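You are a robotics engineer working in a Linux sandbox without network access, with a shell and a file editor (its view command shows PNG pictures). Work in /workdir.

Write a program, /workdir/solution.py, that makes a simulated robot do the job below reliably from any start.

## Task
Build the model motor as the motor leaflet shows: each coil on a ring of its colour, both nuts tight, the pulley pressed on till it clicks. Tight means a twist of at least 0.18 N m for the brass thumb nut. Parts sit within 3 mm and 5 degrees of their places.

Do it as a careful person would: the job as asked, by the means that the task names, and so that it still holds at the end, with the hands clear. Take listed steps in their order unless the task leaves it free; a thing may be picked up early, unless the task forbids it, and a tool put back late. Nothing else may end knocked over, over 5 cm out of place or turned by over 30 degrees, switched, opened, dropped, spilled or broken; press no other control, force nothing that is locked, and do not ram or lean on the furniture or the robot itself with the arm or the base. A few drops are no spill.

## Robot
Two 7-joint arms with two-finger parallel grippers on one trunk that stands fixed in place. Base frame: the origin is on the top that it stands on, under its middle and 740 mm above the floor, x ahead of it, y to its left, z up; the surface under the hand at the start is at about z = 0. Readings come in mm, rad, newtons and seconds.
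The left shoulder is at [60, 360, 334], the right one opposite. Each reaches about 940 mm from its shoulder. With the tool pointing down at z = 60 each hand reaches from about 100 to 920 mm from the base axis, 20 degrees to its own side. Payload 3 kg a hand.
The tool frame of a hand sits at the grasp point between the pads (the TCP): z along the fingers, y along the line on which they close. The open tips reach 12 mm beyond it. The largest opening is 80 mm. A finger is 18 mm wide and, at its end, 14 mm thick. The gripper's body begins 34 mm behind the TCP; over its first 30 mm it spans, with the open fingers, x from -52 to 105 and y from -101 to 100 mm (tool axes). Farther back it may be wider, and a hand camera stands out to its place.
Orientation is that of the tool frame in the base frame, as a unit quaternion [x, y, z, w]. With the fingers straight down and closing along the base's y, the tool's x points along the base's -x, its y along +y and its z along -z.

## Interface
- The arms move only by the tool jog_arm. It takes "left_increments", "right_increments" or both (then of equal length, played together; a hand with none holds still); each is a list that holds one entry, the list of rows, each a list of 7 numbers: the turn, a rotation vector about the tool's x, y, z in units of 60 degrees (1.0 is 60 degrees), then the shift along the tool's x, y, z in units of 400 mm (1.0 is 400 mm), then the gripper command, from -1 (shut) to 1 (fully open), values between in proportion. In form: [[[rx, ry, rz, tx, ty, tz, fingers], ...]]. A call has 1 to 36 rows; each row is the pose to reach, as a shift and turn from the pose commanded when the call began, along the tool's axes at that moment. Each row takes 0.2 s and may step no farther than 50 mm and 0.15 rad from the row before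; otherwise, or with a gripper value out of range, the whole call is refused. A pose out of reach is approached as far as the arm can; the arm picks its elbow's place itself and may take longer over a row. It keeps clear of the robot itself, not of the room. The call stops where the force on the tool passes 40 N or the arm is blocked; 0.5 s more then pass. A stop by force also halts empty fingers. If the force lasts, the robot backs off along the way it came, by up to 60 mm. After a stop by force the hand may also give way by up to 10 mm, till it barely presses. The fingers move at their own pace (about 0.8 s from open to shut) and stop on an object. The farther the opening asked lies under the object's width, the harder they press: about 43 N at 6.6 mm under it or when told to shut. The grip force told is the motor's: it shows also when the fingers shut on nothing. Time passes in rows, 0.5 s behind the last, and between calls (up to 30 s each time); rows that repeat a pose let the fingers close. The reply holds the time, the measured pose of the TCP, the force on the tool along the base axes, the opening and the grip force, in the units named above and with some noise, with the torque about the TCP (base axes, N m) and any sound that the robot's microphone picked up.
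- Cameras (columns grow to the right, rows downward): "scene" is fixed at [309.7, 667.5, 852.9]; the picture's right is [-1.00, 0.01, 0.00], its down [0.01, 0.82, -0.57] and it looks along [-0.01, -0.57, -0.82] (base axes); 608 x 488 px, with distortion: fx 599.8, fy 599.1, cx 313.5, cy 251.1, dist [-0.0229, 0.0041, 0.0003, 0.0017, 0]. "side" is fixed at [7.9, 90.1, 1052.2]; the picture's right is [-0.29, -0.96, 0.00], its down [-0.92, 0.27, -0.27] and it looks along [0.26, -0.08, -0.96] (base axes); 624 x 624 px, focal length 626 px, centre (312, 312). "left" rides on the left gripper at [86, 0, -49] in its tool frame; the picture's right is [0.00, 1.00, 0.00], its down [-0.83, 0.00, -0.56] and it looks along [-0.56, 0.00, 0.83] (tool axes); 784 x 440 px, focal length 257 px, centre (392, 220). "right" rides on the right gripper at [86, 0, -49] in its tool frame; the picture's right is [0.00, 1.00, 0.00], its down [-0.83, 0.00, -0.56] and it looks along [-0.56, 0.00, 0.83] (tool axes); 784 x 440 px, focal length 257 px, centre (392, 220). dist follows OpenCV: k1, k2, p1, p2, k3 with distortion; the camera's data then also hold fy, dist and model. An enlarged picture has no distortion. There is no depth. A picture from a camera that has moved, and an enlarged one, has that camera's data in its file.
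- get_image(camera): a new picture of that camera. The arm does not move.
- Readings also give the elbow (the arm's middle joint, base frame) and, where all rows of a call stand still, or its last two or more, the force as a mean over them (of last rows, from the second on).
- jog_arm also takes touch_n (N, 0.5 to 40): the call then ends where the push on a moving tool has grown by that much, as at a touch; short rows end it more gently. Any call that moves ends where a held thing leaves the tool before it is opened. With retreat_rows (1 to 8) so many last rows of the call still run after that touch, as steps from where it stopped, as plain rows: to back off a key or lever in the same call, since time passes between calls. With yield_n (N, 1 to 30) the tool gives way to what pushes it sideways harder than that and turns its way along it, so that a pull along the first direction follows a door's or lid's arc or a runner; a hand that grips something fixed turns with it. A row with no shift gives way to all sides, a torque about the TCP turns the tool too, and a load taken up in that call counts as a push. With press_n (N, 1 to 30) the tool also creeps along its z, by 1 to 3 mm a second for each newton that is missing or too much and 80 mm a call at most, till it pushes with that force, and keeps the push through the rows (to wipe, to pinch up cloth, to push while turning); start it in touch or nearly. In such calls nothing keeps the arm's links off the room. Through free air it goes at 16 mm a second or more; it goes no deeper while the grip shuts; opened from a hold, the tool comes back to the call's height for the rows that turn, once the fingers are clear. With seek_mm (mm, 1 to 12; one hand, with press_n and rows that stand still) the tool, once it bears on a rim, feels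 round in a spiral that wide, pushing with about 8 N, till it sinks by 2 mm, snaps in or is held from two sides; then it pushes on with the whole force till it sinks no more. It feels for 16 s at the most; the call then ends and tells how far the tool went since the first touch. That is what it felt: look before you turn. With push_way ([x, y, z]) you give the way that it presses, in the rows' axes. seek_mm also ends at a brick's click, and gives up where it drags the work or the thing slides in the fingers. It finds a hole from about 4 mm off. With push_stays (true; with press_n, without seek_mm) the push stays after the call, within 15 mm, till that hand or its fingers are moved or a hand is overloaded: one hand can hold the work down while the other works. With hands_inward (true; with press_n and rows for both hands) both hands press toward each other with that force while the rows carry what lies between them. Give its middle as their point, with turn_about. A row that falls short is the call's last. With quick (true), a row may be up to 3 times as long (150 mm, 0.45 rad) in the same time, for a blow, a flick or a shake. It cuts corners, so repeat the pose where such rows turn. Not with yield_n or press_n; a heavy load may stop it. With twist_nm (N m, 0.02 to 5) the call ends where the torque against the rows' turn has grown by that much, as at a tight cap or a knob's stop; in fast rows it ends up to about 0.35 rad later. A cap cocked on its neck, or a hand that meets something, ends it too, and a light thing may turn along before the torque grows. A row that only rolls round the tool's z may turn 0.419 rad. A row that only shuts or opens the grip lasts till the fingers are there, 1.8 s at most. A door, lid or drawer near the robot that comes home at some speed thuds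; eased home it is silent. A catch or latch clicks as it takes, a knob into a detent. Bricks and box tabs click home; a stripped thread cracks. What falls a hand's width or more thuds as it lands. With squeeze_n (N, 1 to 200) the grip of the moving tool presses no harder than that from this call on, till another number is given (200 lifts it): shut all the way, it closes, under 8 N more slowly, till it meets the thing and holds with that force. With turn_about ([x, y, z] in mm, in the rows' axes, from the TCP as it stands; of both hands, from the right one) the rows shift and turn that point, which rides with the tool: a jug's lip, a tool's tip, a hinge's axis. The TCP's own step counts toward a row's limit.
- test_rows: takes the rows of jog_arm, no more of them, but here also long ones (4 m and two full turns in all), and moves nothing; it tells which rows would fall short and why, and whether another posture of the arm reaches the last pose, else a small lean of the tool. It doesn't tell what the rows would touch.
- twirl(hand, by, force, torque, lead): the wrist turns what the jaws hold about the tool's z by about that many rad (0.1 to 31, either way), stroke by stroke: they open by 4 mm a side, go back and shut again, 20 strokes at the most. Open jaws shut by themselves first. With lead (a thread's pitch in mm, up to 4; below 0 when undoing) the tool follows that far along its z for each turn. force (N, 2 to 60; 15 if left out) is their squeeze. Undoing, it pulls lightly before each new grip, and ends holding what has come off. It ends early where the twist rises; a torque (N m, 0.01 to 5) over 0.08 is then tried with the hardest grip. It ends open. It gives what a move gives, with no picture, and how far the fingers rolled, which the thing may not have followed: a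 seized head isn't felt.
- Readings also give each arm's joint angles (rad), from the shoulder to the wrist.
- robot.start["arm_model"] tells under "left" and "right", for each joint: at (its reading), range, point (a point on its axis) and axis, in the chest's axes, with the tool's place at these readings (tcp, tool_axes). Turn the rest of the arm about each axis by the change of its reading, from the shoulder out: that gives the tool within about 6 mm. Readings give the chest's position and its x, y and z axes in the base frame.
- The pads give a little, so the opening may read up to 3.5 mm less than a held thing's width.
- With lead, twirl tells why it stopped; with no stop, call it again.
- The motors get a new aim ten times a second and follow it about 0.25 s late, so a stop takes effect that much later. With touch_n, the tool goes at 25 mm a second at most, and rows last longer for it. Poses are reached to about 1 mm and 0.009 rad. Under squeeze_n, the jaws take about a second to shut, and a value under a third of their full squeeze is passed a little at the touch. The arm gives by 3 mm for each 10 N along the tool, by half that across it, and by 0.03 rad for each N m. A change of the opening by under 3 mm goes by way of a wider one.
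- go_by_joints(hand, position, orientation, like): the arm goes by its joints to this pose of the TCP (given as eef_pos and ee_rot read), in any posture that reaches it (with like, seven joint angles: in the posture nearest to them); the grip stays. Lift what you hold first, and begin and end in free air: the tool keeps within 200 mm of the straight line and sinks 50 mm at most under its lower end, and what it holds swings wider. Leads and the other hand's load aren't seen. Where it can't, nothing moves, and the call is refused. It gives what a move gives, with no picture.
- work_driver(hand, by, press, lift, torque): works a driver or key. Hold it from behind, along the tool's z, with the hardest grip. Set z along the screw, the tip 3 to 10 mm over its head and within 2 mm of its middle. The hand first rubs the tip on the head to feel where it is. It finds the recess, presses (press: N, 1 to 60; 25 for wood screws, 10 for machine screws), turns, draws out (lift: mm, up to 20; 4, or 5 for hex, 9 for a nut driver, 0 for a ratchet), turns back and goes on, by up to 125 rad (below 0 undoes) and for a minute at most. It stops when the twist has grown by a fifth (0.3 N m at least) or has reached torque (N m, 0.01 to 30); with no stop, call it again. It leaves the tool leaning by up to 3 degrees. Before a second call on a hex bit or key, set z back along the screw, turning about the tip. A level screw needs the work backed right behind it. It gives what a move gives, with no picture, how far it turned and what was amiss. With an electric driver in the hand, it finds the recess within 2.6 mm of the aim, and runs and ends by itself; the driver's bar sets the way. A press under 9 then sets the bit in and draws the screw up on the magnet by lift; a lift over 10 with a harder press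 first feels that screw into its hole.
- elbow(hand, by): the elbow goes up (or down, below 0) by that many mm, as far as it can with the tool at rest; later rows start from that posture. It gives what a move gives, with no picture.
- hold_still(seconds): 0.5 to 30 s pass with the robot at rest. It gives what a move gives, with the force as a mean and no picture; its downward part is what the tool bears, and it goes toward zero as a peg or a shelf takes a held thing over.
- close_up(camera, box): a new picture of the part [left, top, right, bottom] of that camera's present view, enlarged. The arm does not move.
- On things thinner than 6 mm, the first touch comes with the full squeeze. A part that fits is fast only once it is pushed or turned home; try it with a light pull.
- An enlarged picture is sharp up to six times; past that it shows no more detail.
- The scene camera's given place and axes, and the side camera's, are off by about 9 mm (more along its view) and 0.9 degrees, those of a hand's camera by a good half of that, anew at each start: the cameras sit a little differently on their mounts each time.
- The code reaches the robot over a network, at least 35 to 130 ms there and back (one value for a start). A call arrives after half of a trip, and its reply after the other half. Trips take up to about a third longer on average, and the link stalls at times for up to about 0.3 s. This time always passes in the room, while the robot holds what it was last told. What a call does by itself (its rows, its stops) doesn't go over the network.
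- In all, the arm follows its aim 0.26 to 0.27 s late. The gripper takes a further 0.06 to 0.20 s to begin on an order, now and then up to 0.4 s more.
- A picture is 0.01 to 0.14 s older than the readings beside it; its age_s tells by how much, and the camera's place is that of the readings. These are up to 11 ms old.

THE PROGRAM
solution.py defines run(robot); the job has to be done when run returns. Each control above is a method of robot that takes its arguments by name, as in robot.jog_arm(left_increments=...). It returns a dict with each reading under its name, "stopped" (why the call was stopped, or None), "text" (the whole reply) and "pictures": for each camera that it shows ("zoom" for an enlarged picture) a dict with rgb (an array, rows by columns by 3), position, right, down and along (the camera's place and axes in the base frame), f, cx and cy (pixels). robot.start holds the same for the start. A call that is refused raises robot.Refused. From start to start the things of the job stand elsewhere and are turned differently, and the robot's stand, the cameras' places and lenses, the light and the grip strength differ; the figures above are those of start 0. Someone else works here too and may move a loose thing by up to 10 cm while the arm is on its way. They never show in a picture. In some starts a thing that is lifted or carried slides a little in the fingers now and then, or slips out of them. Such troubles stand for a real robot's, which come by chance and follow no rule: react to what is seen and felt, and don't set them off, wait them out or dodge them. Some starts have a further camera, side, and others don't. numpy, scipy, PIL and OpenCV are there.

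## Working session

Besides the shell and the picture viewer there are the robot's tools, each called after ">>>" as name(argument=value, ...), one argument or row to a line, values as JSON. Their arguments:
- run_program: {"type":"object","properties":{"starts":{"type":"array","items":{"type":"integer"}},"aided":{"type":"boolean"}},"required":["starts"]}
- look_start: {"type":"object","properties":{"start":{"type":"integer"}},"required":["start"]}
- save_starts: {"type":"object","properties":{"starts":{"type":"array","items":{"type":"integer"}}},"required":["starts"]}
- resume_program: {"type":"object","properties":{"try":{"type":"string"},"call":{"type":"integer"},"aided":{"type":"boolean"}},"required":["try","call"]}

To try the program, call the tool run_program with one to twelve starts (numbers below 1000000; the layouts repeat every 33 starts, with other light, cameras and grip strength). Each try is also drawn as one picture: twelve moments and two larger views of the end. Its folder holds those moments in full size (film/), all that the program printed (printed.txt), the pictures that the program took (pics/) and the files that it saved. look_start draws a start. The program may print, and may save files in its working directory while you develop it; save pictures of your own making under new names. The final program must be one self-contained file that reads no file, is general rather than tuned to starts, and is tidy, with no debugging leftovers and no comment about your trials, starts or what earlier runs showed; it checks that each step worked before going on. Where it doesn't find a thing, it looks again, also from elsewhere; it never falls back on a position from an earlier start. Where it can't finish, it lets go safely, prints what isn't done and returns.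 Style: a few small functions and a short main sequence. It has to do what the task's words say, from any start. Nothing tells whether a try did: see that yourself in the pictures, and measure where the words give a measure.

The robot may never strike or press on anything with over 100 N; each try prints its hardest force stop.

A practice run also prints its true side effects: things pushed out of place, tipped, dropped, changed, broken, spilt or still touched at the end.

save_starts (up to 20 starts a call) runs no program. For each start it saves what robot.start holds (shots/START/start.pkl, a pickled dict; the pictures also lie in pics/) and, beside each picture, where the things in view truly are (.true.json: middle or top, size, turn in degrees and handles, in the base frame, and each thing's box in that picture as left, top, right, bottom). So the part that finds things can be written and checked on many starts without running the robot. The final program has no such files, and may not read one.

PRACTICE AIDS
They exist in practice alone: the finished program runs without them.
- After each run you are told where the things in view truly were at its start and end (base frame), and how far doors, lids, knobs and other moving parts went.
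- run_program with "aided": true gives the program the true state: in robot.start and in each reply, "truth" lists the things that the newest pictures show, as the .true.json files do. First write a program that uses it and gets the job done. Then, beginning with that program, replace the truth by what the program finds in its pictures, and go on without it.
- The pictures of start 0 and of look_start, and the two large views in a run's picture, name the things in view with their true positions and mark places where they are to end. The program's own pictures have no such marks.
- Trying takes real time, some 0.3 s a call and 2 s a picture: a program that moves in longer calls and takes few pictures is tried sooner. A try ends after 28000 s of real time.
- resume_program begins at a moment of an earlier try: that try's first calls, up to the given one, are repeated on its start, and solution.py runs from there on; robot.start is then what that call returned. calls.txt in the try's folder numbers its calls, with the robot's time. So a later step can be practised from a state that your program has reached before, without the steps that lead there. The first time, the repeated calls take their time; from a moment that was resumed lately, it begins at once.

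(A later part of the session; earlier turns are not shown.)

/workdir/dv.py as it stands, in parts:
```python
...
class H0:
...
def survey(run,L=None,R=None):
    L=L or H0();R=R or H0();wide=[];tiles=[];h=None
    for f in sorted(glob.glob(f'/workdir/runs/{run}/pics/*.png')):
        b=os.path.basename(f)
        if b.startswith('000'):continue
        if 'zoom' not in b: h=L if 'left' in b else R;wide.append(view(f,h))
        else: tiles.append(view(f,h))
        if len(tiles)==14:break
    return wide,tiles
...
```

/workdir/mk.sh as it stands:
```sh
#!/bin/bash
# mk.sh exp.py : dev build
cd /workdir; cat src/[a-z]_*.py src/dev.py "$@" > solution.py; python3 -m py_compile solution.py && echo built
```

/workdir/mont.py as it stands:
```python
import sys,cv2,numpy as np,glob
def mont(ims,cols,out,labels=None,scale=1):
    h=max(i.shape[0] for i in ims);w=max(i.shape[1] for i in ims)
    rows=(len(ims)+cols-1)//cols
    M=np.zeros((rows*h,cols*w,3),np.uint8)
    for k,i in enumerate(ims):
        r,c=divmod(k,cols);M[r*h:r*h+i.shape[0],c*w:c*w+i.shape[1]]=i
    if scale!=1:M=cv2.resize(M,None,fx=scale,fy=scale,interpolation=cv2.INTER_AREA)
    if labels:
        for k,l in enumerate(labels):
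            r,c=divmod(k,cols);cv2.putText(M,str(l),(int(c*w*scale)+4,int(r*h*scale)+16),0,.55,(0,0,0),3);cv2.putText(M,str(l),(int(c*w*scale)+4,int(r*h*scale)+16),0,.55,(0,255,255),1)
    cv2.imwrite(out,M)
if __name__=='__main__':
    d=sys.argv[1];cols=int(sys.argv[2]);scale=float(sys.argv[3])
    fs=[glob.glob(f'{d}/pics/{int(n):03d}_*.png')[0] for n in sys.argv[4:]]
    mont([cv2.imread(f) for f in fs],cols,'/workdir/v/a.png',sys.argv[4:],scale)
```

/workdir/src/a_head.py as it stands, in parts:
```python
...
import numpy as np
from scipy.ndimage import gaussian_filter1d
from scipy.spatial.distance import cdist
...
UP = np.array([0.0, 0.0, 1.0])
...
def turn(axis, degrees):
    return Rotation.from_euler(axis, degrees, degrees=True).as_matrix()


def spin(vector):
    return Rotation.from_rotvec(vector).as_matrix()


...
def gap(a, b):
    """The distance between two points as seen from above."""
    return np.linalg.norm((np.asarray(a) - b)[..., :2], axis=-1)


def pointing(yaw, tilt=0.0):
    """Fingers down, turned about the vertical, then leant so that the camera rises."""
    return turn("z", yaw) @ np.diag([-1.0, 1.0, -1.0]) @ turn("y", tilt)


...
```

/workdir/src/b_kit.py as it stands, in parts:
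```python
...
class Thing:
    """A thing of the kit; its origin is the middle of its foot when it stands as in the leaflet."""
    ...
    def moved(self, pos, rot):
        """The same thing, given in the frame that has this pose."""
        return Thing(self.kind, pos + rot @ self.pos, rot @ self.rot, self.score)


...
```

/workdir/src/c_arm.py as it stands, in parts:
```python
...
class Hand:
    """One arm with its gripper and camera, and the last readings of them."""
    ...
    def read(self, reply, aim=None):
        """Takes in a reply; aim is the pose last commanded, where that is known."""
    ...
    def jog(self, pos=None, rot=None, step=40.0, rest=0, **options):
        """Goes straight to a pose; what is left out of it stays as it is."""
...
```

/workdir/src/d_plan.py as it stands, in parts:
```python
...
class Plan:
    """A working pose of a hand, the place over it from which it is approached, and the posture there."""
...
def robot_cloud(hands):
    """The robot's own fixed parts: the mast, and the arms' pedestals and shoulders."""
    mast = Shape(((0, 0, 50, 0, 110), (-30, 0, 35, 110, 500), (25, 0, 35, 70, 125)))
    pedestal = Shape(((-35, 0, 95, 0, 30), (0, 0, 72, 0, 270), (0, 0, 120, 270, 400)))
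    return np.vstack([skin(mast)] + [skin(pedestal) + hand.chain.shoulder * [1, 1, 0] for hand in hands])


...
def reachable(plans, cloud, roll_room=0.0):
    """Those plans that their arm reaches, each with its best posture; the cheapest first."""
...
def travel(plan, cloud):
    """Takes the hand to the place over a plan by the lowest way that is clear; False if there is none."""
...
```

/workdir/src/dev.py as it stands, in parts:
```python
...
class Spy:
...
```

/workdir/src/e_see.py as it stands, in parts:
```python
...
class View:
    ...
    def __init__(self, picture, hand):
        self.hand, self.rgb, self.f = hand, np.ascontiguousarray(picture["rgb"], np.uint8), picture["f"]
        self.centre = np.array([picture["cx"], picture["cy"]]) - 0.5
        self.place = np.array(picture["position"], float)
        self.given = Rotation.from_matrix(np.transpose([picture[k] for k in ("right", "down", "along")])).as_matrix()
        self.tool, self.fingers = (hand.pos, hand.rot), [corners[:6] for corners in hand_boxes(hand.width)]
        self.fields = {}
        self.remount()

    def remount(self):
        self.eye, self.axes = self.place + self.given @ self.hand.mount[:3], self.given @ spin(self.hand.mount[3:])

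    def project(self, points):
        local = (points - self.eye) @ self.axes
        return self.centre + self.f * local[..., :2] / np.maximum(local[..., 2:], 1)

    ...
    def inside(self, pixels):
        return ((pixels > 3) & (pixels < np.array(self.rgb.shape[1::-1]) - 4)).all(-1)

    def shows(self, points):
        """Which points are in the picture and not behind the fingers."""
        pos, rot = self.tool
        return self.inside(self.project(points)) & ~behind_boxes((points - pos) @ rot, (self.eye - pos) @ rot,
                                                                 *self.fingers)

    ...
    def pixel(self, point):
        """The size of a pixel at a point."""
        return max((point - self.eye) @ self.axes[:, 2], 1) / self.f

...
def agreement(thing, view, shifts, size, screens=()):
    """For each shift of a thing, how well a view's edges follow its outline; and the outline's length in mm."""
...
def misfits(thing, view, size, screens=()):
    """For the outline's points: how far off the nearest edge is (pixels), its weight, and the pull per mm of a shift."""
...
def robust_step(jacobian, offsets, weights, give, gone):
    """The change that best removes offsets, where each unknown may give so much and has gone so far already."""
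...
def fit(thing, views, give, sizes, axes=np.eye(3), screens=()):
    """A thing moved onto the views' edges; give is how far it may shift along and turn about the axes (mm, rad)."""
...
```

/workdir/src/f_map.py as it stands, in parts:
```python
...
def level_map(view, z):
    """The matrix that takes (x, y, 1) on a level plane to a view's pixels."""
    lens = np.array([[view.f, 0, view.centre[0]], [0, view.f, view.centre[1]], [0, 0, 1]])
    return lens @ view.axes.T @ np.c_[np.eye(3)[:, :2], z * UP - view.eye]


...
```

```bash
cd /workdir && cat > exp/e9.py <<'E'
EYE=np.array([86.,0,-49])
def run(robot):
    robot=Spy(robot);L,R=hands=[Hand(robot,s) for s in('left','right')]
    static=robot_cloud(hands)
    def go(h,p,r):
        pl=reachable([Plan(h,p,r,p)],static)
        ok=pl and travel(pl[0],static)
        if not ok: print('FAILED',h.side,p,len(pl))
        return ok
    def park(h):
        s=np.sign(h.chain.shoulder[1]);go(h,np.array([150,s*750,380.]),pointing(s*75))
    for h in hands:
        h.jog(np.array([min(h.pos[0],520),h.pos[1],400.]))
    park(R)
    XS=(300,380,260,340,410,280,360,290,370)
    for h,s in((L,1),(R,-1)):
        r=pointing(-90*s,34)
        for k in range(9)[::s]:
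            if go(h,np.array([XS[k],s*(20+100*k),480.])-r@EYE,r):
                robot.get_image(camera=h.side)
                robot.close_up(camera=h.side,box=[196,110,588,330])
        if h is L: park(L)
E
./mk.sh exp/e9.py; sed -i 's/if len(tiles)==14:break/if len(tiles)==18:break/' dv.py
```

```text
built
```

>>> run_program(
  starts=[34,38,40,53,55,54,62,42,36,39,52,64],
)

```text
start 34: the program ran to its end; ended at 48 s after 58 calls; force stops 0; side effects: none; picture: runs/019_start34/film.png
truly, at the start (base frame, mm): red coil middle [97.0, 182.0, 12.0], turned 55.0 degrees; yellow coil middle [288.0, 271.0, 12.0], turned 32.0 degrees; blue coil middle [149.0, 32.0, 12.0], turned -26.0 degrees; red coil middle [180.0, 242.0, 12.0], turned -52.0 degrees; yellow coil middle [287.0, 189.0, 12.0], turned 68.0 degrees; blue coil middle [253.0, 367.0, 12.0], turned -75.0 degrees; spacer tube middle [269.0, -302.0, 50.0], turned -105.0 degrees; spacer tube middle [417.0, -201.0, 50.0], turned -105.0 degrees; bronze bush middle [145.0, -193.0, 9.0], turned -179.0 degrees; magnet rotor middle [372.0, -288.0, 56.0], turned -105.0 degrees; bearing bridge middle [457.0, 197.0, 5.0], turned -95.0 degrees; bronze bush middle [299.0, -101.0, 9.0], turned -88.0 degrees; brass thumb nut middle [376.0, 168.0, 8.0], turned 170.0 degrees; brass thumb nut middle [533.0, 323.0, 8.0], turned -128.0 degrees; belt pulley middle [199.0, 156.0, 8.0], turned 7.0 degrees; motor leaflet middle [607.0, 43.0, 133.0], turned -88.0 degrees
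truly, at the end (base frame, mm): red coil middle [97.0, 182.0, 12.0], turned 55.0 degrees; yellow coil middle [288.0, 271.0, 12.0], turned 32.0 degrees; blue coil middle [149.0, 32.0, 12.0], turned -26.0 degrees; red coil middle [180.0, 242.0, 12.0], turned -52.0 degrees; yellow coil middle [287.0, 189.0, 12.0], turned 68.0 degrees; blue coil middle [253.0, 367.0, 12.0], turned -75.0 degrees; spacer tube middle [269.0, -302.0, 50.0], turned -105.0 degrees; spacer tube middle [417.0, -201.0, 50.0], turned -105.0 degrees; bronze bush middle [145.0, -193.0, 9.0], turned -179.0 degrees; magnet rotor middle [372.0, -288.0, 56.0], turned -105.0 degrees; bearing bridge middle [457.0, 197.0, 5.0], turned -95.0 degrees; bronze bush middle [299.0, -101.0, 9.0], turned -88.0 degrees; brass thumb nut middle [376.0, 168.0, 8.0], turned 170.0 degrees; brass thumb nut middle [533.0, 323.0, 8.0], turned -128.0 degrees; belt pulley middle [199.0, 156.0, 8.0], turned 7.0 degrees; motor base middle [315.0, 30.0, 50.0], turned -90.0 degrees
truly, parts that move: press lever turns from 0 (shut) to 90 (open) degrees: -0 at the start, -0 to -0 on the way, -0 at the end

start 38: the program ran to its end; ended at 40 s after 58 calls; force stops 0; side effects: none; picture: runs/019_start38/film.png
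truly, at the start (base frame, mm): red coil middle [330.0, 235.0, 12.0], turned -82.0 degrees; yellow coil middle [91.0, 165.0, 12.0], turned -67.0 degrees; blue coil middle [67.0, 80.0, 12.0], turned -117.0 degrees; red coil middle [144.0, 150.0, 12.0], turned 102.0 degrees; yellow coil middle [134.0, -8.0, 12.0], turned 67.0 degrees; blue coil middle [206.0, 216.0, 12.0], turned -129.0 degrees; spacer tube middle [232.0, -301.0, 50.0], turned -99.0 degrees; spacer tube middle [369.0, -184.0, 50.0], turned -99.0 degrees; bronze bush middle [199.0, -354.0, 12.0], turned 173.0 degrees; magnet rotor middle [408.0, -332.0, 52.0], turned -141.0 degrees; bearing bridge middle [558.0, 321.0, 5.0], turned 39.0 degrees; bronze bush middle [157.0, -139.0, 9.0], turned -90.0 degrees; brass thumb nut middle [194.0, -92.0, 8.0], turned -8.0 degrees; brass thumb nut middle [230.0, 382.0, 8.0], turned 169.0 degrees; belt pulley middle [435.0, 133.0, 8.0], turned 149.0 degrees; motor leaflet middle [580.0, -17.0, 133.0], turned -91.0 degrees
truly, at the end (base frame, mm): red coil middle [330.0, 235.0, 12.0], turned -82.0 degrees; yellow coil middle [91.0, 165.0, 12.0], turned -67.0 degrees; blue coil middle [67.0, 80.0, 12.0], turned -117.0 degrees; red coil middle [144.0, 150.0, 12.0], turned 102.0 degrees; yellow coil middle [134.0, -8.0, 12.0], turned 67.0 degrees; blue coil middle [206.0, 216.0, 12.0], turned -129.0 degrees; spacer tube middle [232.0, -301.0, 50.0], turned -99.0 degrees; spacer tube middle [369.0, -184.0, 50.0], turned -99.0 degrees; bronze bush middle [199.0, -354.0, 12.0], turned 173.0 degrees; magnet rotor middle [408.0, -332.0, 52.0], turned -141.0 degrees; bearing bridge middle [558.0, 321.0, 5.0], turned 39.0 degrees; bronze bush middle [157.0, -139.0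, 9.0], turned -90.0 degrees; brass thumb nut middle [194.0, -92.0, 8.0], turned -8.0 degrees; brass thumb nut middle [230.0, 382.0, 8.0], turned 169.0 degrees; belt pulley middle [435.0, 133.0, 8.0], turned 149.0 degrees; motor base middle [315.0, 30.0, 50.0], turned -90.0 degrees

start 40: the program ran to its end; ended at 42 s after 58 calls; force stops 0; side effects: none; picture: runs/019_start40/film.png
truly, at the start (base frame, mm): red coil middle [210.0, 267.0, 12.0], turned 141.0 degrees; yellow coil middle [97.0, -31.0, 12.0], turned 18.0 degrees; blue coil middle [336.0, 149.0, 12.0], turned 15.0 degrees; red coil middle [279.0, 83.0, 12.0], turned -42.0 degrees; yellow coil middle [40.0, 145.0, 12.0], turned 153.0 degrees; blue coil middle [179.0, -64.0, 12.0], turned 56.0 degrees; spacer tube middle [279.0, -420.0, 50.0], turned -88.0 degrees; spacer tube middle [391.0, -279.0, 50.0], turned -88.0 degrees; bronze bush middle [369.0, -471.0, 12.0], turned -176.0 degrees; magnet rotor middle [373.0, -376.0, 56.0], turned -88.0 degrees; bearing bridge middle [442.0, 148.0, 5.0], turned -91.0 degrees; bronze bush middle [196.0, -240.0, 9.0], turned -69.0 degrees; brass thumb nut middle [216.0, 107.0, 8.0], turned 152.0 degrees; brass thumb nut middle [299.0, 217.0, 8.0], turned 180.0 degrees; belt pulley middle [129.0, 42.0, 8.0], turned 151.0 degrees; motor leaflet middle [593.0, -40.0, 133.0], turned -93.0 degrees
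truly, at the end (base frame, mm): red coil middle [210.0, 267.0, 12.0], turned 141.0 degrees; yellow coil middle [97.0, -31.0, 12.0], turned 18.0 degrees; blue coil middle [336.0, 149.0, 12.0], turned 15.0 degrees; red coil middle [279.0, 83.0, 12.0], turned -42.0 degrees; yellow coil middle [40.0, 145.0, 12.0], turned 153.0 degrees; blue coil middle [179.0, -64.0, 12.0], turned 56.0 degrees; spacer tube middle [279.0, -420.0, 50.0], turned -88.0 degrees; spacer tube middle [391.0, -279.0, 50.0], turned -88.0 degrees; bronze bush middle [369.0, -471.0, 12.0], turned -176.0 degrees; magnet rotor middle [373.0, -376.0, 56.0], turned -88.0 degrees; bearing bridge middle [442.0, 148.0, 5.0], turned -91.0 degrees; bronze bush middle [196.0, -240.0, 9.0], turned -69.0 degrees; brass thumb nut middle [216.0, 107.0, 8.0], turned 152.0 degrees; brass thumb nut middle [299.0, 217.0, 8.0], turned 180.0 degrees; belt pulley middle [129.0, 42.0, 8.0], turned 151.0 degrees; motor base middle [315.0, -70.0, 50.0], turned -90.0 degrees

start 53: the program ran to its end; ended at 45 s after 58 calls; force stops 0; side effects: none; picture: runs/019_start53/film.png
truly, at the start (base frame, mm): red coil middle [429.0, -7.0, 12.0], turned -94.0 degrees; yellow coil middle [438.0, 48.0, 12.0], turned 10.0 degrees; blue coil middle [162.0, 48.0, 12.0], turned 20.0 degrees; red coil middle [399.0, 235.0, 12.0], turned 5.0 degrees; yellow coil middle [221.0, 249.0, 12.0], turned 37.0 degrees; blue coil middle [203.0, 409.0, 12.0], turned 62.0 degrees; spacer tube middle [296.0, -271.0, 50.0], turned -88.0 degrees; spacer tube middle [409.0, -131.0, 50.0], turned -88.0 degrees; bronze bush middle [240.0, -125.0, 12.0], turned -83.0 degrees; magnet rotor middle [437.0, -346.0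, 44.0], turned 21.0 degrees; bearing bridge middle [504.0, 407.0, 5.0], turned -113.0 degrees; bronze bush middle [295.0, -326.0, 9.0], turned 175.0 degrees; brass thumb nut middle [327.0, 187.0, 8.0], turned 23.0 degrees; brass thumb nut middle [241.0, 194.0, 8.0], turned 98.0 degrees; belt pulley middle [440.0, 117.0, 8.0], turned 163.0 degrees; motor leaflet middle [593.0, 35.0, 133.0], turned -93.0 degrees
truly, at the end (base frame, mm): red coil middle [429.0, -7.0, 12.0], turned -94.0 degrees; yellow coil middle [438.0, 48.0, 12.0], turned 10.0 degrees; blue coil middle [162.0, 48.0, 12.0], turned 20.0 degrees; red coil middle [399.0, 235.0, 12.0], turned 5.0 degrees; yellow coil middle [221.0, 249.0, 12.0], turned 37.0 degrees; blue coil middle [203.0, 409.0, 12.0], turned 62.0 degrees; spacer tube middle [296.0, -271.0, 50.0], turned -88.0 degrees; spacer tube middle [409.0, -131.0, 50.0], turned -88.0 degrees; bronze bush middle [240.0, -125.0, 12.0], turned -83.0 degrees; magnet rotor middle [437.0, -346.0, 44.0], turned 21.0 degrees; bearing bridge middle [504.0, 407.0, 5.0], turned -113.0 degrees; bronze bush middle [295.0, -326.0, 9.0], turned 175.0 degrees; brass thumb nut middle [327.0, 187.0, 8.0], turned 23.0 degrees; brass thumb nut middle [241.0, 194.0, 8.0], turned 98.0 degrees; belt pulley middle [440.0, 117.0, 8.0], turned 163.0 degrees; motor base middle [315.0, 30.0, 50.0], turned -90.0 degrees

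start 55: the program ran to its end; ended at 44 s after 58 calls; force stops 0; side effects: none; picture: runs/019_start55/film.png
truly, at the start (base frame, mm): red coil middle [140.0, -65.0, 12.0], turned -44.0 degrees; yellow coil middle [134.0, -517.0, 12.0], turned -63.0 degrees; blue coil middle [305.0, -198.0, 12.0], turned -33.0 degrees; red coil middle [351.0, -53.0, 12.0], turned 127.0 degrees; yellow coil middle [279.0, -122.0, 12.0], turned -137.0 degrees; blue coil middle [18.0, -228.0, 12.0], turned 145.0 degrees; spacer tube middle [224.0, -761.0, 50.0], turned -93.0 degrees; spacer tube middle [349.0, -632.0, 50.0], turned -93.0 degrees; bronze bush middle [369.0, -432.0, 9.0], turned 58.0 degrees; magnet rotor middle [39.0, -625.0, 52.0], turned 102.0 degrees; bearing bridge middle [389.0, -232.0, 5.0], turned -90.0 degrees; bronze bush middle [417.0, -486.0, 12.0], turned -115.0 degrees; brass thumb nut middle [70.0, -194.0, 8.0], turned 89.0 degrees; brass thumb nut middle [382.0, -470.0, 8.0], turned 75.0 degrees; belt pulley middle [231.0, -258.0, 8.0], turned -84.0 degrees; motor leaflet middle [550.0, -457.0, 133.0], turned -94.0 degrees
truly, at the end (base frame, mm): red coil middle [140.0, -65.0, 12.0], turned -44.0 degrees; yellow coil middle [134.0, -517.0, 12.0], turned -63.0 degrees; blue coil middle [305.0, -198.0, 12.0], turned -33.0 degrees; red coil middle [351.0, -53.0, 12.0], turned 127.0 degrees; yellow coil middle [279.0, -122.0, 12.0], turned -137.0 degrees; blue coil middle [18.0, -228.0, 12.0], turned 145.0 degrees; spacer tube middle [224.0, -761.0, 50.0], turned -93.0 degrees; spacer tube middle [349.0, -632.0, 50.0], turned -93.0 degrees; bronze bush middle [369.0, -432.0, 9.0], turned 58.0 degrees; magnet rotor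 middle [39.0, -625.0, 52.0], turned 102.0 degrees; bearing bridge middle [389.0, -232.0, 5.0], turned -90.0 degrees; bronze bush middle [417.0, -486.0, 12.0], turned -115.0 degrees; brass thumb nut middle [70.0, -194.0, 8.0], turned 89.0 degrees; brass thumb nut middle [382.0, -470.0, 8.0], turned 75.0 degrees; belt pulley middle [231.0, -258.0, 8.0], turned -84.0 degrees; plug-in link middle [320.0, 31.0, 30.0], turned 90.0 degrees

start 54: the program ran to its end; ended at 42 s after 58 calls; force stops 0; side effects: none; picture: runs/019_start54/film.png
truly, at the start (base frame, mm): red coil middle [289.0, -39.0, 12.0], turned 80.0 degrees; yellow coil middle [112.0, -135.0, 12.0], turned -24.0 degrees; blue coil middle [90.0, 27.0, 12.0], turned -15.0 degrees; red coil middle [416.0, 70.0, 12.0], turned 13.0 degrees; yellow coil middle [173.0, -162.0, 12.0], turned 2.0 degrees; blue coil middle [301.0, 89.0, 12.0], turned 156.0 degrees; spacer tube middle [200.0, -575.0, 50.0], turned -103.0 degrees; spacer tube middle [345.0, -469.0, 50.0], turned -103.0 degrees; bronze bush middle [157.0, -206.0, 9.0], turned -94.0 degrees; magnet rotor middle [303.0, -557.0, 56.0], turned -103.0 degrees; bearing bridge middle [450.0, -161.0, 5.0], turned -84.0 degrees; bronze bush middle [422.0, -314.0, 9.0], turned -61.0 degrees; brass thumb nut middle [322.0, -91.0, 8.0], turned -164.0 degrees; brass thumb nut middle [429.0, -15.0, 8.0], turned -116.0 degrees; belt pulley middle [232.0, 14.0, 8.0], turned -3.0 degrees; rotor stand middle [278.0, -529.0, 17.0], turned -103.0 degrees
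truly, at the end (base frame, mm): red coil middle [289.0, -39.0, 12.0], turned 80.0 degrees; yellow coil middle [112.0, -135.0, 12.0], turned -24.0 degrees; blue coil middle [90.0, 27.0, 12.0], turned -15.0 degrees; red coil middle [416.0, 70.0, 12.0], turned 13.0 degrees; yellow coil middle [173.0, -162.0, 12.0], turned 2.0 degrees; blue coil middle [301.0, 89.0, 12.0], turned 156.0 degrees; spacer tube middle [200.0, -575.0, 50.0], turned -103.0 degrees; spacer tube middle [345.0, -469.0, 50.0], turned -103.0 degrees; bronze bush middle [157.0, -206.0, 9.0], turned -94.0 degrees; magnet rotor middle [303.0, -557.0, 56.0], turned -103.0 degrees; bearing bridge middle [450.0, -161.0, 5.0], turned -84.0 degrees; bronze bush middle [422.0, -314.0, 9.0], turned -61.0 degrees; brass thumb nut middle [322.0, -91.0, 8.0], turned -164.0 degrees; brass thumb nut middle [429.0, -15.0, 8.0], turned -116.0 degrees; belt pulley middle [232.0, 14.0, 8.0], turned -3.0 degrees; plug-in indicator middle [315.0, 181.0, 33.0], turned 90.0 degrees

start 62: the program ran to its end; ended at 43 s after 58 calls; force stops 0; side effects: none; picture: runs/019_start62/film.png
truly, at the start (base frame, mm): red coil middle [105.0, 42.0, 12.0], turned -10.0 degrees; yellow coil middle [98.0, 156.0, 12.0], turned 177.0 degrees; blue coil middle [191.0, 306.0, 12.0], turned -120.0 degrees; red coil middle [254.0, 145.0, 12.0], turned 53.0 degrees; yellow coil middle [178.0, 193.0, 12.0], turned 98.0 degrees; blue coil middle [-13.0, 179.0, 12.0], turned 18.0 degrees; spacer tube middle [253.0, -349.0, 50.0], turned -75.0 degrees; spacer tube middle [331.0, -187.0, 50.0], turned -75.0 degrees; bronze bush middle [310.0, 125.0, 9.0], turned -70.0 degrees; magnet rotor middle [24.0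, -183.0, 52.0], turned -27.0 degrees; bearing bridge middle [368.0, 252.0, 5.0], turned -84.0 degrees; bronze bush middle [129.0, -39.0, 9.0], turned -52.0 degrees; brass thumb nut middle [571.0, 217.0, 8.0], turned -25.0 degrees; brass thumb nut middle [150.0, 103.0, 8.0], turned 82.0 degrees; belt pulley middle [278.0, 270.0, 8.0], turned -52.0 degrees; dynamo trainer drain button middle [797.0, 145.0, 98.0], slid to -0.0 (shut 0.0, open 3.0)
truly, at the end (base frame, mm): red coil middle [105.0, 42.0, 12.0], turned -10.0 degrees; yellow coil middle [98.0, 156.0, 12.0], turned 177.0 degrees; blue coil middle [191.0, 306.0, 12.0], turned -120.0 degrees; red coil middle [254.0, 145.0, 12.0], turned 53.0 degrees; yellow coil middle [178.0, 193.0, 12.0], turned 98.0 degrees; blue coil middle [-13.0, 179.0, 12.0], turned 18.0 degrees; spacer tube middle [253.0, -349.0, 50.0], turned -75.0 degrees; spacer tube middle [331.0, -187.0, 50.0], turned -75.0 degrees; bronze bush middle [310.0, 125.0, 9.0], turned -70.0 degrees; magnet rotor middle [24.0, -183.0, 52.0], turned -27.0 degrees; bearing bridge middle [368.0, 252.0, 5.0], turned -84.0 degrees; bronze bush middle [129.0, -39.0, 9.0], turned -52.0 degrees; brass thumb nut middle [571.0, 217.0, 8.0], turned -25.0 degrees; brass thumb nut middle [150.0, 103.0, 8.0], turned 82.0 degrees; belt pulley middle [278.0, 270.0, 8.0], turned -52.0 degrees; rectifier board middle [265.0, 720.0, 16.0], turned -90.0 degrees
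truly, parts that move: dynamo trainer drain button slides from 0 (shut) to 3 (open) mm: -0 at the start, -0 to -0 on the way, -0 at the end; press lever turns from 0 (shut) to 90 (open) degrees: -0 at the start, -0 to -0 on the way, -0 at the end

start 42: the program ran to its end; ended at 40 s after 58 calls; force stops 0; side effects: none; picture: runs/019_start42/film.png
truly, at the start (base frame, mm): red coil middle [352.0, 177.0, 12.0], turned -171.0 degrees; yellow coil middle [480.0, 274.0, 12.0], turned 177.0 degrees; blue coil middle [286.0, 74.0, 12.0], turned -53.0 degrees; red coil middle [263.0, 180.0, 12.0], turned 126.0 degrees; yellow coil middle [345.0, 103.0, 12.0], turned -16.0 degrees; blue coil middle [165.0, -14.0, 12.0], turned -7.0 degrees; spacer tube middle [262.0, -372.0, 50.0], turned -90.0 degrees; spacer tube middle [380.0, -236.0, 50.0], turned -90.0 degrees; bronze bush middle [367.0, -430.0, 9.0], turned -47.0 degrees; magnet rotor middle [117.0, -140.0, 52.0], turned -91.0 degrees; bearing bridge middle [408.0, 168.0, 5.0], turned -89.0 degrees; bronze bush middle [221.0, -456.0, 9.0], turned 12.0 degrees; brass thumb nut middle [100.0, 161.0, 8.0], turned -116.0 degrees; brass thumb nut middle [156.0, 239.0, 8.0], turned -64.0 degrees; belt pulley middle [150.0, 50.0, 8.0], turned 34.0 degrees; motor leaflet middle [597.0, -74.0, 133.0], turned -89.0 degrees
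truly, at the end (base frame, mm): red coil middle [352.0, 177.0, 12.0], turned -171.0 degrees; yellow coil middle [480.0, 274.0, 12.0], turned 177.0 degrees; blue coil middle [286.0, 74.0, 12.0], turned -53.0 degrees; red coil middle [263.0, 180.0, 12.0], turned 126.0 degrees; yellow coil middle [345.0, 103.0, 12.0], turned -16.0 degrees; blue coil middle [165.0, -14.0, 12.0], turned -7.0 degrees; spacer tube middle [262.0, -372.0, 50.0], turned -90.0 degrees; spacer tube middle [380.0, -236.0, 50.0], turned -90.0 degrees; bronze bush middle [367.0, -430.0, 9.0], turned -47.0 degrees; magnet rotor middle [117.0, -140.0, 52.0], turned -91.0 degrees; bearing bridge middle [408.0, 168.0, 5.0], turned -89.0 degrees; bronze bush middle [221.0, -456.0, 9.0], turned 12.0 degrees; brass thumb nut middle [100.0, 161.0, 8.0], turned -116.0 degrees; brass thumb nut middle [156.0, 239.0, 8.0], turned -64.0 degrees; belt pulley middle [150.0, 50.0, 8.0], turned 34.0 degrees; motor base middle [315.0, -70.0, 50.0], turned -90.0 degrees

start 36: the program ran to its end; ended at 47 s after 58 calls; force stops 0; side effects: none; picture: runs/019_start36/film.png
truly, at the start (base frame, mm): red coil middle [296.0, 386.0, 12.0], turned 160.0 degrees; yellow coil middle [312.0, 322.0, 12.0], turned -169.0 degrees; blue coil middle [178.0, 57.0, 12.0], turned 147.0 degrees; red coil middle [117.0, 191.0, 12.0], turned -128.0 degrees; yellow coil middle [189.0, 241.0, 12.0], turned -161.0 degrees; blue coil middle [428.0, 357.0, 12.0], turned -179.0 degrees; spacer tube middle [205.0, -166.0, 50.0], turned -89.0 degrees; spacer tube middle [321.0, -28.0, 50.0], turned -89.0 degrees; bronze bush middle [463.0, -126.0, 9.0], turned 137.0 degrees; magnet rotor middle [301.0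, -124.0, 56.0], turned -89.0 degrees; bearing bridge middle [451.0, 169.0, 5.0], turned 97.0 degrees; bronze bush middle [377.0, -231.0, 9.0], turned -73.0 degrees; brass thumb nut middle [366.0, 366.0, 8.0], turned 149.0 degrees; brass thumb nut middle [243.0, 403.0, 8.0], turned 111.0 degrees; belt pulley middle [278.0, 461.0, 8.0], turned -90.0 degrees; motor leaflet middle [602.0, 174.0, 133.0], turned -92.0 degrees
truly, at the end (base frame, mm): red coil middle [296.0, 386.0, 12.0], turned 160.0 degrees; yellow coil middle [312.0, 322.0, 12.0], turned -169.0 degrees; blue coil middle [178.0, 57.0, 12.0], turned 147.0 degrees; red coil middle [117.0, 191.0, 12.0], turned -128.0 degrees; yellow coil middle [189.0, 241.0, 12.0], turned -161.0 degrees; blue coil middle [428.0, 357.0, 12.0], turned -179.0 degrees; spacer tube middle [205.0, -166.0, 50.0], turned -89.0 degrees; spacer tube middle [321.0, -28.0, 50.0], turned -89.0 degrees; bronze bush middle [463.0, -126.0, 9.0], turned 137.0 degrees; magnet rotor middle [301.0, -124.0, 56.0], turned -89.0 degrees; bearing bridge middle [451.0, 169.0, 5.0], turned 97.0 degrees; bronze bush middle [377.0, -231.0, 9.0], turned -73.0 degrees; brass thumb nut middle [366.0, 366.0, 8.0], turned 149.0 degrees; brass thumb nut middle [243.0, 403.0, 8.0], turned 111.0 degrees; belt pulley middle [278.0, 461.0, 8.0], turned -90.0 degrees; plug-in capacitor middle [260.0, 649.0, 30.0], turned -90.0 degrees

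start 39: the program ran to its end; ended at 44 s after 58 calls; force stops 0; side effects: none; picture: runs/019_start39/film.png
truly, at the start (base frame, mm): red coil middle [156.0, 248.0, 12.0], turned 73.0 degrees; yellow coil middle [141.0, 103.0, 12.0], turned -164.0 degrees; blue coil middle [210.0, 370.0, 12.0], turned -65.0 degrees; red coil middle [216.0, 198.0, 12.0], turned -132.0 degrees; yellow coil middle [304.0, 204.0, 12.0], turned -179.0 degrees; blue coil middle [343.0, 391.0, 12.0], turned 57.0 degrees; spacer tube middle [265.0, -256.0, 50.0], turned -112.0 degrees; spacer tube middle [425.0, -175.0, 50.0], turned -112.0 degrees; bronze bush middle [196.0, -268.0, 9.0], turned 64.0 degrees; magnet rotor middle [382.0, -349.0, 52.0], turned -100.0 degrees; bearing bridge middle [441.0, 204.0, 5.0], turned -87.0 degrees; bronze bush middle [267.0, -144.0, 9.0], turned 151.0 degrees; brass thumb nut middle [454.0, 25.0, 8.0], turned 14.0 degrees; brass thumb nut middle [444.0, -39.0, 8.0], turned -141.0 degrees; belt pulley middle [353.0, 322.0, 8.0], turned -18.0 degrees; motor leaflet middle [592.0, 85.0, 133.0], turned -90.0 degrees
truly, at the end (base frame, mm): red coil middle [156.0, 248.0, 12.0], turned 73.0 degrees; yellow coil middle [141.0, 103.0, 12.0], turned -164.0 degrees; blue coil middle [210.0, 370.0, 12.0], turned -65.0 degrees; red coil middle [216.0, 198.0, 12.0], turned -132.0 degrees; yellow coil middle [304.0, 204.0, 12.0], turned -179.0 degrees; blue coil middle [343.0, 391.0, 12.0], turned 57.0 degrees; spacer tube middle [265.0, -256.0, 50.0], turned -112.0 degrees; spacer tube middle [425.0, -175.0, 50.0], turned -112.0 degrees; bronze bush middle [196.0, -268.0, 9.0], turned 64.0 degrees; magnet rotor middle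 [382.0, -349.0, 52.0], turned -100.0 degrees; bearing bridge middle [441.0, 204.0, 5.0], turned -87.0 degrees; bronze bush middle [267.0, -144.0, 9.0], turned 151.0 degrees; brass thumb nut middle [454.0, 25.0, 8.0], turned 14.0 degrees; brass thumb nut middle [444.0, -39.0, 8.0], turned -141.0 degrees; belt pulley middle [353.0, 322.0, 8.0], turned -18.0 degrees; motor base middle [315.0, 30.0, 50.0], turned -90.0 degrees

start 52: the program ran to its end; ended at 44 s after 58 calls; force stops 0; side effects: none; picture: runs/019_start52/film.png
truly, at the start (base frame, mm): red coil middle [362.0, 401.0, 12.0], turned 123.0 degrees; yellow coil middle [82.0, 502.0, 12.0], turned 119.0 degrees; blue coil middle [435.0, 162.0, 12.0], turned -72.0 degrees; red coil middle [284.0, 450.0, 12.0], turned 168.0 degrees; yellow coil middle [218.0, 458.0, 12.0], turned -110.0 degrees; blue coil middle [388.0, 486.0, 12.0], turned -174.0 degrees; spacer tube middle [237.0, -49.0, 50.0], turned -91.0 degrees; spacer tube middle [358.0, 84.0, 50.0], turned -91.0 degrees; bronze bush middle [175.0, -91.0, 9.0], turned 35.0 degrees; magnet rotor middle [349.0, -198.0, 52.0], turned 69.0 degrees; bearing bridge middle [354.0, 576.0, 5.0], turned -165.0 degrees; bronze bush middle [149.0, 106.0, 9.0], turned -40.0 degrees; brass thumb nut middle [429.0, 334.0, 8.0], turned -133.0 degrees; brass thumb nut middle [180.0, 285.0, 8.0], turned 146.0 degrees; belt pulley middle [179.0, 370.0, 8.0], turned 78.0 degrees; motor leaflet middle [576.0, 227.0, 133.0], turned -90.0 degrees
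truly, at the end (base frame, mm): red coil middle [362.0, 401.0, 12.0], turned 123.0 degrees; yellow coil middle [82.0, 502.0, 12.0], turned 119.0 degrees; blue coil middle [435.0, 162.0, 12.0], turned -72.0 degrees; red coil middle [284.0, 450.0, 12.0], turned 168.0 degrees; yellow coil middle [218.0, 458.0, 12.0], turned -110.0 degrees; blue coil middle [388.0, 486.0, 12.0], turned -174.0 degrees; spacer tube middle [237.0, -49.0, 50.0], turned -91.0 degrees; spacer tube middle [358.0, 84.0, 50.0], turned -91.0 degrees; bronze bush middle [175.0, -91.0, 9.0], turned 35.0 degrees; magnet rotor middle [349.0, -198.0, 52.0], turned 69.0 degrees; bearing bridge middle [354.0, 576.0, 5.0], turned -165.0 degrees; bronze bush middle [149.0, 106.0, 9.0], turned -40.0 degrees; brass thumb nut middle [429.0, 334.0, 8.0], turned -133.0 degrees; brass thumb nut middle [180.0, 285.0, 8.0], turned 146.0 degrees; belt pulley middle [179.0, 370.0, 8.0], turned 78.0 degrees; plug-in capacitor middle [260.0, 749.0, 30.0], turned -90.0 degrees

start 64: the program ran to its end; ended at 44 s after 58 calls; force stops 0; side effects: none; picture: runs/019_start64/film.png
truly, at the start (base frame, mm): red coil middle [450.0, 216.0, 12.0], turned -36.0 degrees; yellow coil middle [120.0, 52.0, 12.0], turned -10.0 degrees; blue coil middle [191.0, -61.0, 12.0], turned 135.0 degrees; red coil middle [262.0, 255.0, 12.0], turned -179.0 degrees; yellow coil middle [318.0, 266.0, 12.0], turned 113.0 degrees; blue coil middle [325.0, 196.0, 12.0], turned 1.0 degrees; spacer tube middle [255.0, -276.0, 50.0], turned -92.0 degrees; spacer tube middle [377.0, -144.0, 50.0], turned -92.0 degrees; bronze bush middle [250.0, -327.0, 9.0], turned 46.0 degrees; magnet rotor middle [429.0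, -279.0, 52.0], turned -14.0 degrees; bearing bridge middle [441.0, 71.0, 5.0], turned -80.0 degrees; bronze bush middle [186.0, -325.0, 9.0], turned 76.0 degrees; brass thumb nut middle [258.0, 301.0, 8.0], turned -166.0 degrees; brass thumb nut middle [244.0, 366.0, 8.0], turned -144.0 degrees; belt pulley middle [419.0, 341.0, 8.0], turned -34.0 degrees; motor leaflet middle [590.0, 23.0, 133.0], turned -90.0 degrees
truly, at the end (base frame, mm): red coil middle [450.0, 216.0, 12.0], turned -36.0 degrees; yellow coil middle [120.0, 52.0, 12.0], turned -10.0 degrees; blue coil middle [191.0, -61.0, 12.0], turned 135.0 degrees; red coil middle [262.0, 255.0, 12.0], turned -179.0 degrees; yellow coil middle [318.0, 266.0, 12.0], turned 113.0 degrees; blue coil middle [325.0, 196.0, 12.0], turned 1.0 degrees; spacer tube middle [255.0, -276.0, 50.0], turned -92.0 degrees; spacer tube middle [377.0, -144.0, 50.0], turned -92.0 degrees; bronze bush middle [250.0, -327.0, 9.0], turned 46.0 degrees; magnet rotor middle [429.0, -279.0, 52.0], turned -14.0 degrees; bearing bridge middle [441.0, 71.0, 5.0], turned -80.0 degrees; bronze bush middle [186.0, -325.0, 9.0], turned 76.0 degrees; brass thumb nut middle [258.0, 301.0, 8.0], turned -166.0 degrees; brass thumb nut middle [244.0, 366.0, 8.0], turned -144.0 degrees; belt pulley middle [419.0, 341.0, 8.0], turned -34.0 degrees; motor base middle [315.0, 30.0, 50.0], turned -90.0 degrees
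```

```bash
cd /workdir; python3 - <<'E'
import sys;sys.path.insert(0,'/workdir')
from dv import *
ims=[]
for s in (34,38,40,53,55,54,62,42,36,39,52,64):
    W,T=survey(f'019_start{s}')
    # mosaic at z=15
    out=np.zeros((440,800,3),np.uint8)
    M=np.array([[0,2,-120],[2,0,-800+0],[0,0,1.]])
    best=np.full((440,800),1e9)
    yy,xx=np.meshgrid(np.arange(800)*2-800,np.arange(440)*2-120)
    for v in W:
        H=level_map(v,15)@M
        im=cv2.warpPerspective(v.rgb[:,:,::-1],H,(800,440),flags=cv2.WARP_INVERSE_MAP|cv2.INTER_LINEAR)
        d=abs(yy-v.eye[1]);m=d<best;out[m]=im[m];best[m]=d[m]
    ims.append(out)
mont(ims,3,'v/a.png',[str(s) for s in (34,38,40,53,55,54,62,42,36,39,52,64)],.66)
E
```

```text
(no output)
```

View /workdir/v/a.png

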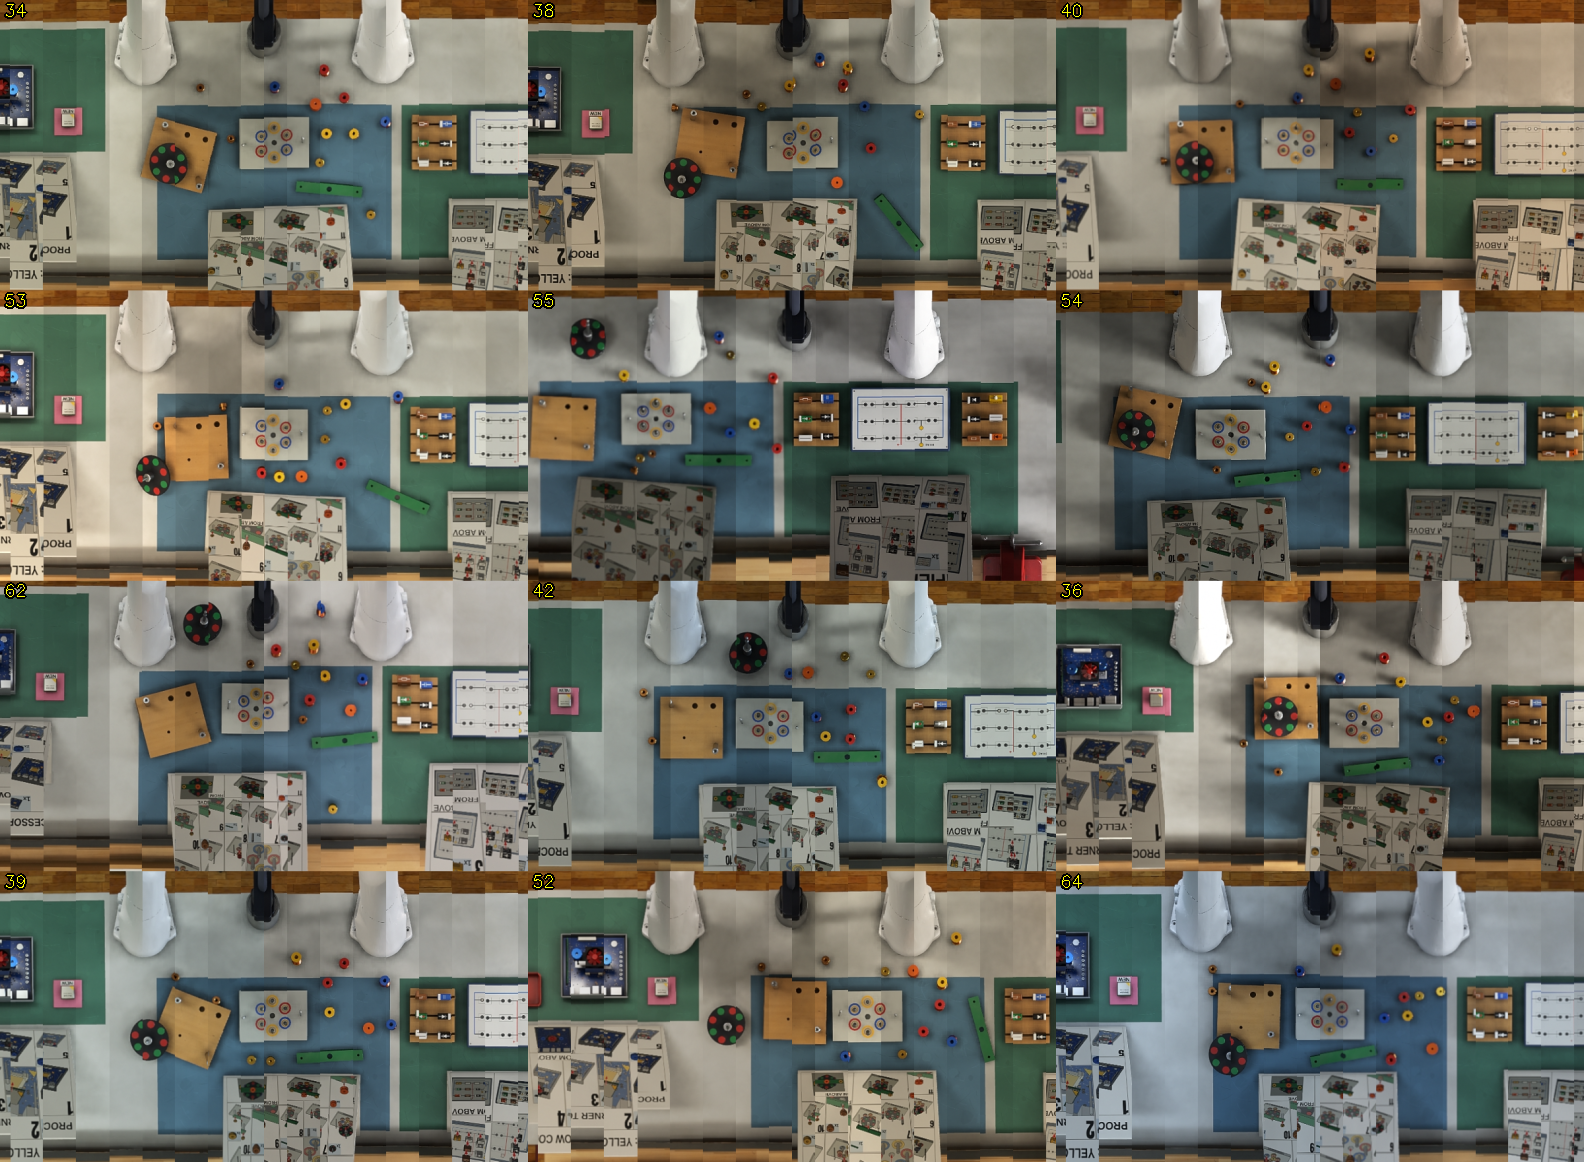

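```bash
cd /workdir && cat > src/g_find.py <<'E'
# ---------------------------------------------------------------- seeing: finding things

TINTS = {"red": (-25, 14, 0.42), "orange": (8, 40, 0.45), "yellow": (30, 62, 0.42), "green": (95, 165, 0.33),
         "blue": (205, 245, 0.5)}  # from hue, to hue, least saturation
# Tints that show near a thing's middle: the tint, how near, the least share there, the height at which it shows.
SIGNS = {
    "plate": [(tint, 62, 0.012, 20) for tint in ("red", "yellow", "blue")],
    "stand": [("orange", 90, 0.5, 20)],
    "rotor": [(tint, 54, 0.03, 45) for tint in ("red", "green")],
    "bridge": [("green", 16, 0.4, 10)],
    "red coil": [("red", 15, 0.25, 22)], "yellow coil": [("yellow", 15, 0.25, 22)], "blue coil": [("blue", 15, 0.25, 22)],
    "bush": [("orange", 12, 0.25, 15)], "nut": [("yellow", 13, 0.25, 13)], "pulley": [("orange", 17, 0.25, 15)],
    "spacer": [],
}


def tinted(hsv, tint):
    low, high, least = TINTS[tint]
    return ((hsv[..., 0] - low) % 360 < high - low) & (hsv[..., 1] > least) & (hsv[..., 2] > 0.08)


def likely(kind, view, places):
    """Which places have the tints of a kind about them."""
    good = view.inside(view.project(places))
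    for tint, reach, share, z in SIGNS[kind] if good.any() else ():
        points = places + z * UP
        side = int(2 * reach / view.pixel(points[good].mean(0))) + 1
        near = cv2.blur(tinted(view.hsv, tint).astype(np.float32), (side, side))
        good &= map_coordinates(near, view.project(points).T[::-1], order=0) > share
    return good


def grid(centre, reach, step):
    x, y = (np.arange(-(r // step), r // step + 1) * step for r in np.broadcast_to(reach, 2))
    return centre + np.stack(np.meshgrid(x, y, [0.0]), -1).reshape(-1, 3)


def guesses(poses, view, places, size, screens=()):
    """For each patch of places, the pose and place at which a thing's outline follows a view's edges best."""
    patches = np.unique(places[:, :2] // (16 * size), axis=0, return_inverse=True)[1].ravel()
    for patch in np.unique(patches):
        own = places[patches == patch]
        tries = [pose.moved(own.mean(0), np.eye(3)) for pose in poses]
        scores = np.array([agreement(thing, view, own - own.mean(0), size, screens)[0] for thing in tries])
        pose, place = np.unravel_index(scores.argmax(), scores.shape)
        yield replace(poses[pose].moved(own[place], np.eye(3)), score=scores.max())


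def apart(things, least):
    """The best things, without those that lie near a better one."""
    kept = []
    for thing in sorted(things, key=lambda thing: -thing.score):
        if all(gap(thing.middle, other.middle) > least for other in kept):
            kept.append(thing)
    return kept


def calibrate(plate, views, sizes):
    """Fits the plate's place and the mount of one hand's camera to its views of the plate."""
    hand, gone = views[0].hand, np.r_[np.zeros(6), views[0].hand.mount]
    for size in sizes:
        rows = []
        for view in views:
            view.remount()
            points, offsets, weights, pull = misfits(plate, view, size)
            rows.append(np.c_[pull, np.cross(points - plate.pos, pull), -pull @ view.axes,
                              -np.cross(points - view.eye, pull) @ view.axes, offsets, weights])
        rows = np.vstack(rows)
        change = robust_step(rows[:, :12], rows[:, 12], rows[:, 13], [50, 50, 0, 0, 0, 0.2] + [4] * 3 + [0.008] * 3, gone)
        gone = gone + change
        plate, hand.mount = Thing("plate", plate.pos + change[:3], spin(change[3:6]) @ plate.rot), gone[6:]
    for view in views:
        view.remount()
    return fit(plate, views, np.zeros(6), sizes[-1:])


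E
python3 - <<'E'
s=open('/workdir/src/e_see.py').read()
s=s.replace("        self.fields = {}\n","        self.hsv, self.fields = cv2.cvtColor(self.rgb.astype(np.float32) / 255, cv2.COLOR_RGB2HSV), {}\n")
open('/workdir/src/e_see.py','w').write(s)
s=open('/workdir/src/a_head.py').read()
s=s.replace("import gaussian_filter1d","import gaussian_filter1d, map_coordinates")
open('/workdir/src/a_head.py','w').write(s)
E
cat >> dv.py <<'E'
STARTS=(34,38,40,53,55,54,62,42,36,39,52,64)
E
cat > exp/v7.py <<'E'
import sys;sys.path.insert(0,'/workdir')
from dv import *
out={}
for s in STARTS:
    L,R=H0(),H0();W,T=survey(f'019_start{s}',L,R);t=time.time()
    poses=[Thing('plate',np.zeros(3),turn('z',y)) for y in range(0,180,12)];G=[];n=0
    for v in W:
        pl=grid(np.array([320,v.eye[1],0]),(340,70),5);pl=pl[likely('plate',v,pl)];n+=len(pl)
        G+=guesses(poses,v,pl,5)
    G=apart(G,20);t1=time.time()-t
    F=[]
    for g in G[:4]:
        v=min(W,key=lambda v:gap(v.eye,g.pos));F.append(fit(g,[v],[20,20,15,.02,.02,.2],(5,3,2,2)))
    b=max(F,key=lambda f:f.score)
    print(s,n,round(t1,1),np.array([g.score for g in G[:4]]),np.array([g.score for g in F]),b.pos)
    for h in (L,R):
        vs=sorted([v for v in W if v.hand is h],key=lambda v:gap(v.eye,b.pos))[:4]
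        p=Thing('plate',b.pos*[1,1,0]+.3*UP,turn('z',np.degrees(np.arctan2(b.rot[1,0],b.rot[0,0]))))
        vs+=[v for v in T if v.hand is h and abs(v.eye[1]-p.pos[1])<200]
        p=calibrate(p,vs,(8,6,4,3,2,1.4,1,1))
        print('    ',len(vs),p.pos,round(np.degrees(np.arctan2(p.rot[1,0],p.rot[0,0])),1),p.score.round(2),h.mount[:3],h.mount[3:]*1000,round(time.time()-t,1))
    out[s]=(L.mount,R.mount,p.pos)
pickle.dump(out,open('v/mounts.pkl','wb'))
E
python3 exp/v7.py
```

```text
/workdir/src/g_find.py:27: RuntimeWarning: Mean of empty slice.
  side = int(2 * reach / view.pixel(points[good].mean(0))) + 1
numpy/_core/_methods.py:136: RuntimeWarning: invalid value encountered in divide
  ret = um.true_divide(
Traceback (most recent call last):
  File "/workdir/exp/v7.py", line 8, in <module>
    pl=grid(np.array([320,v.eye[1],0]),(340,70),5);pl=pl[likely('plate',v,pl)];n+=len(pl)
                                                         ~~~~~~^^^^^^^^^^^^^^
  File "/workdir/src/g_find.py", line 27, in likely
    side = int(2 * reach / view.pixel(points[good].mean(0))) + 1
           ~~~^^^^^^^^^^^^^^^^^^^^^^^^^^^^^^^^^^^^^^^^^^^^^^
ValueError: cannot convert float NaN to integer
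```

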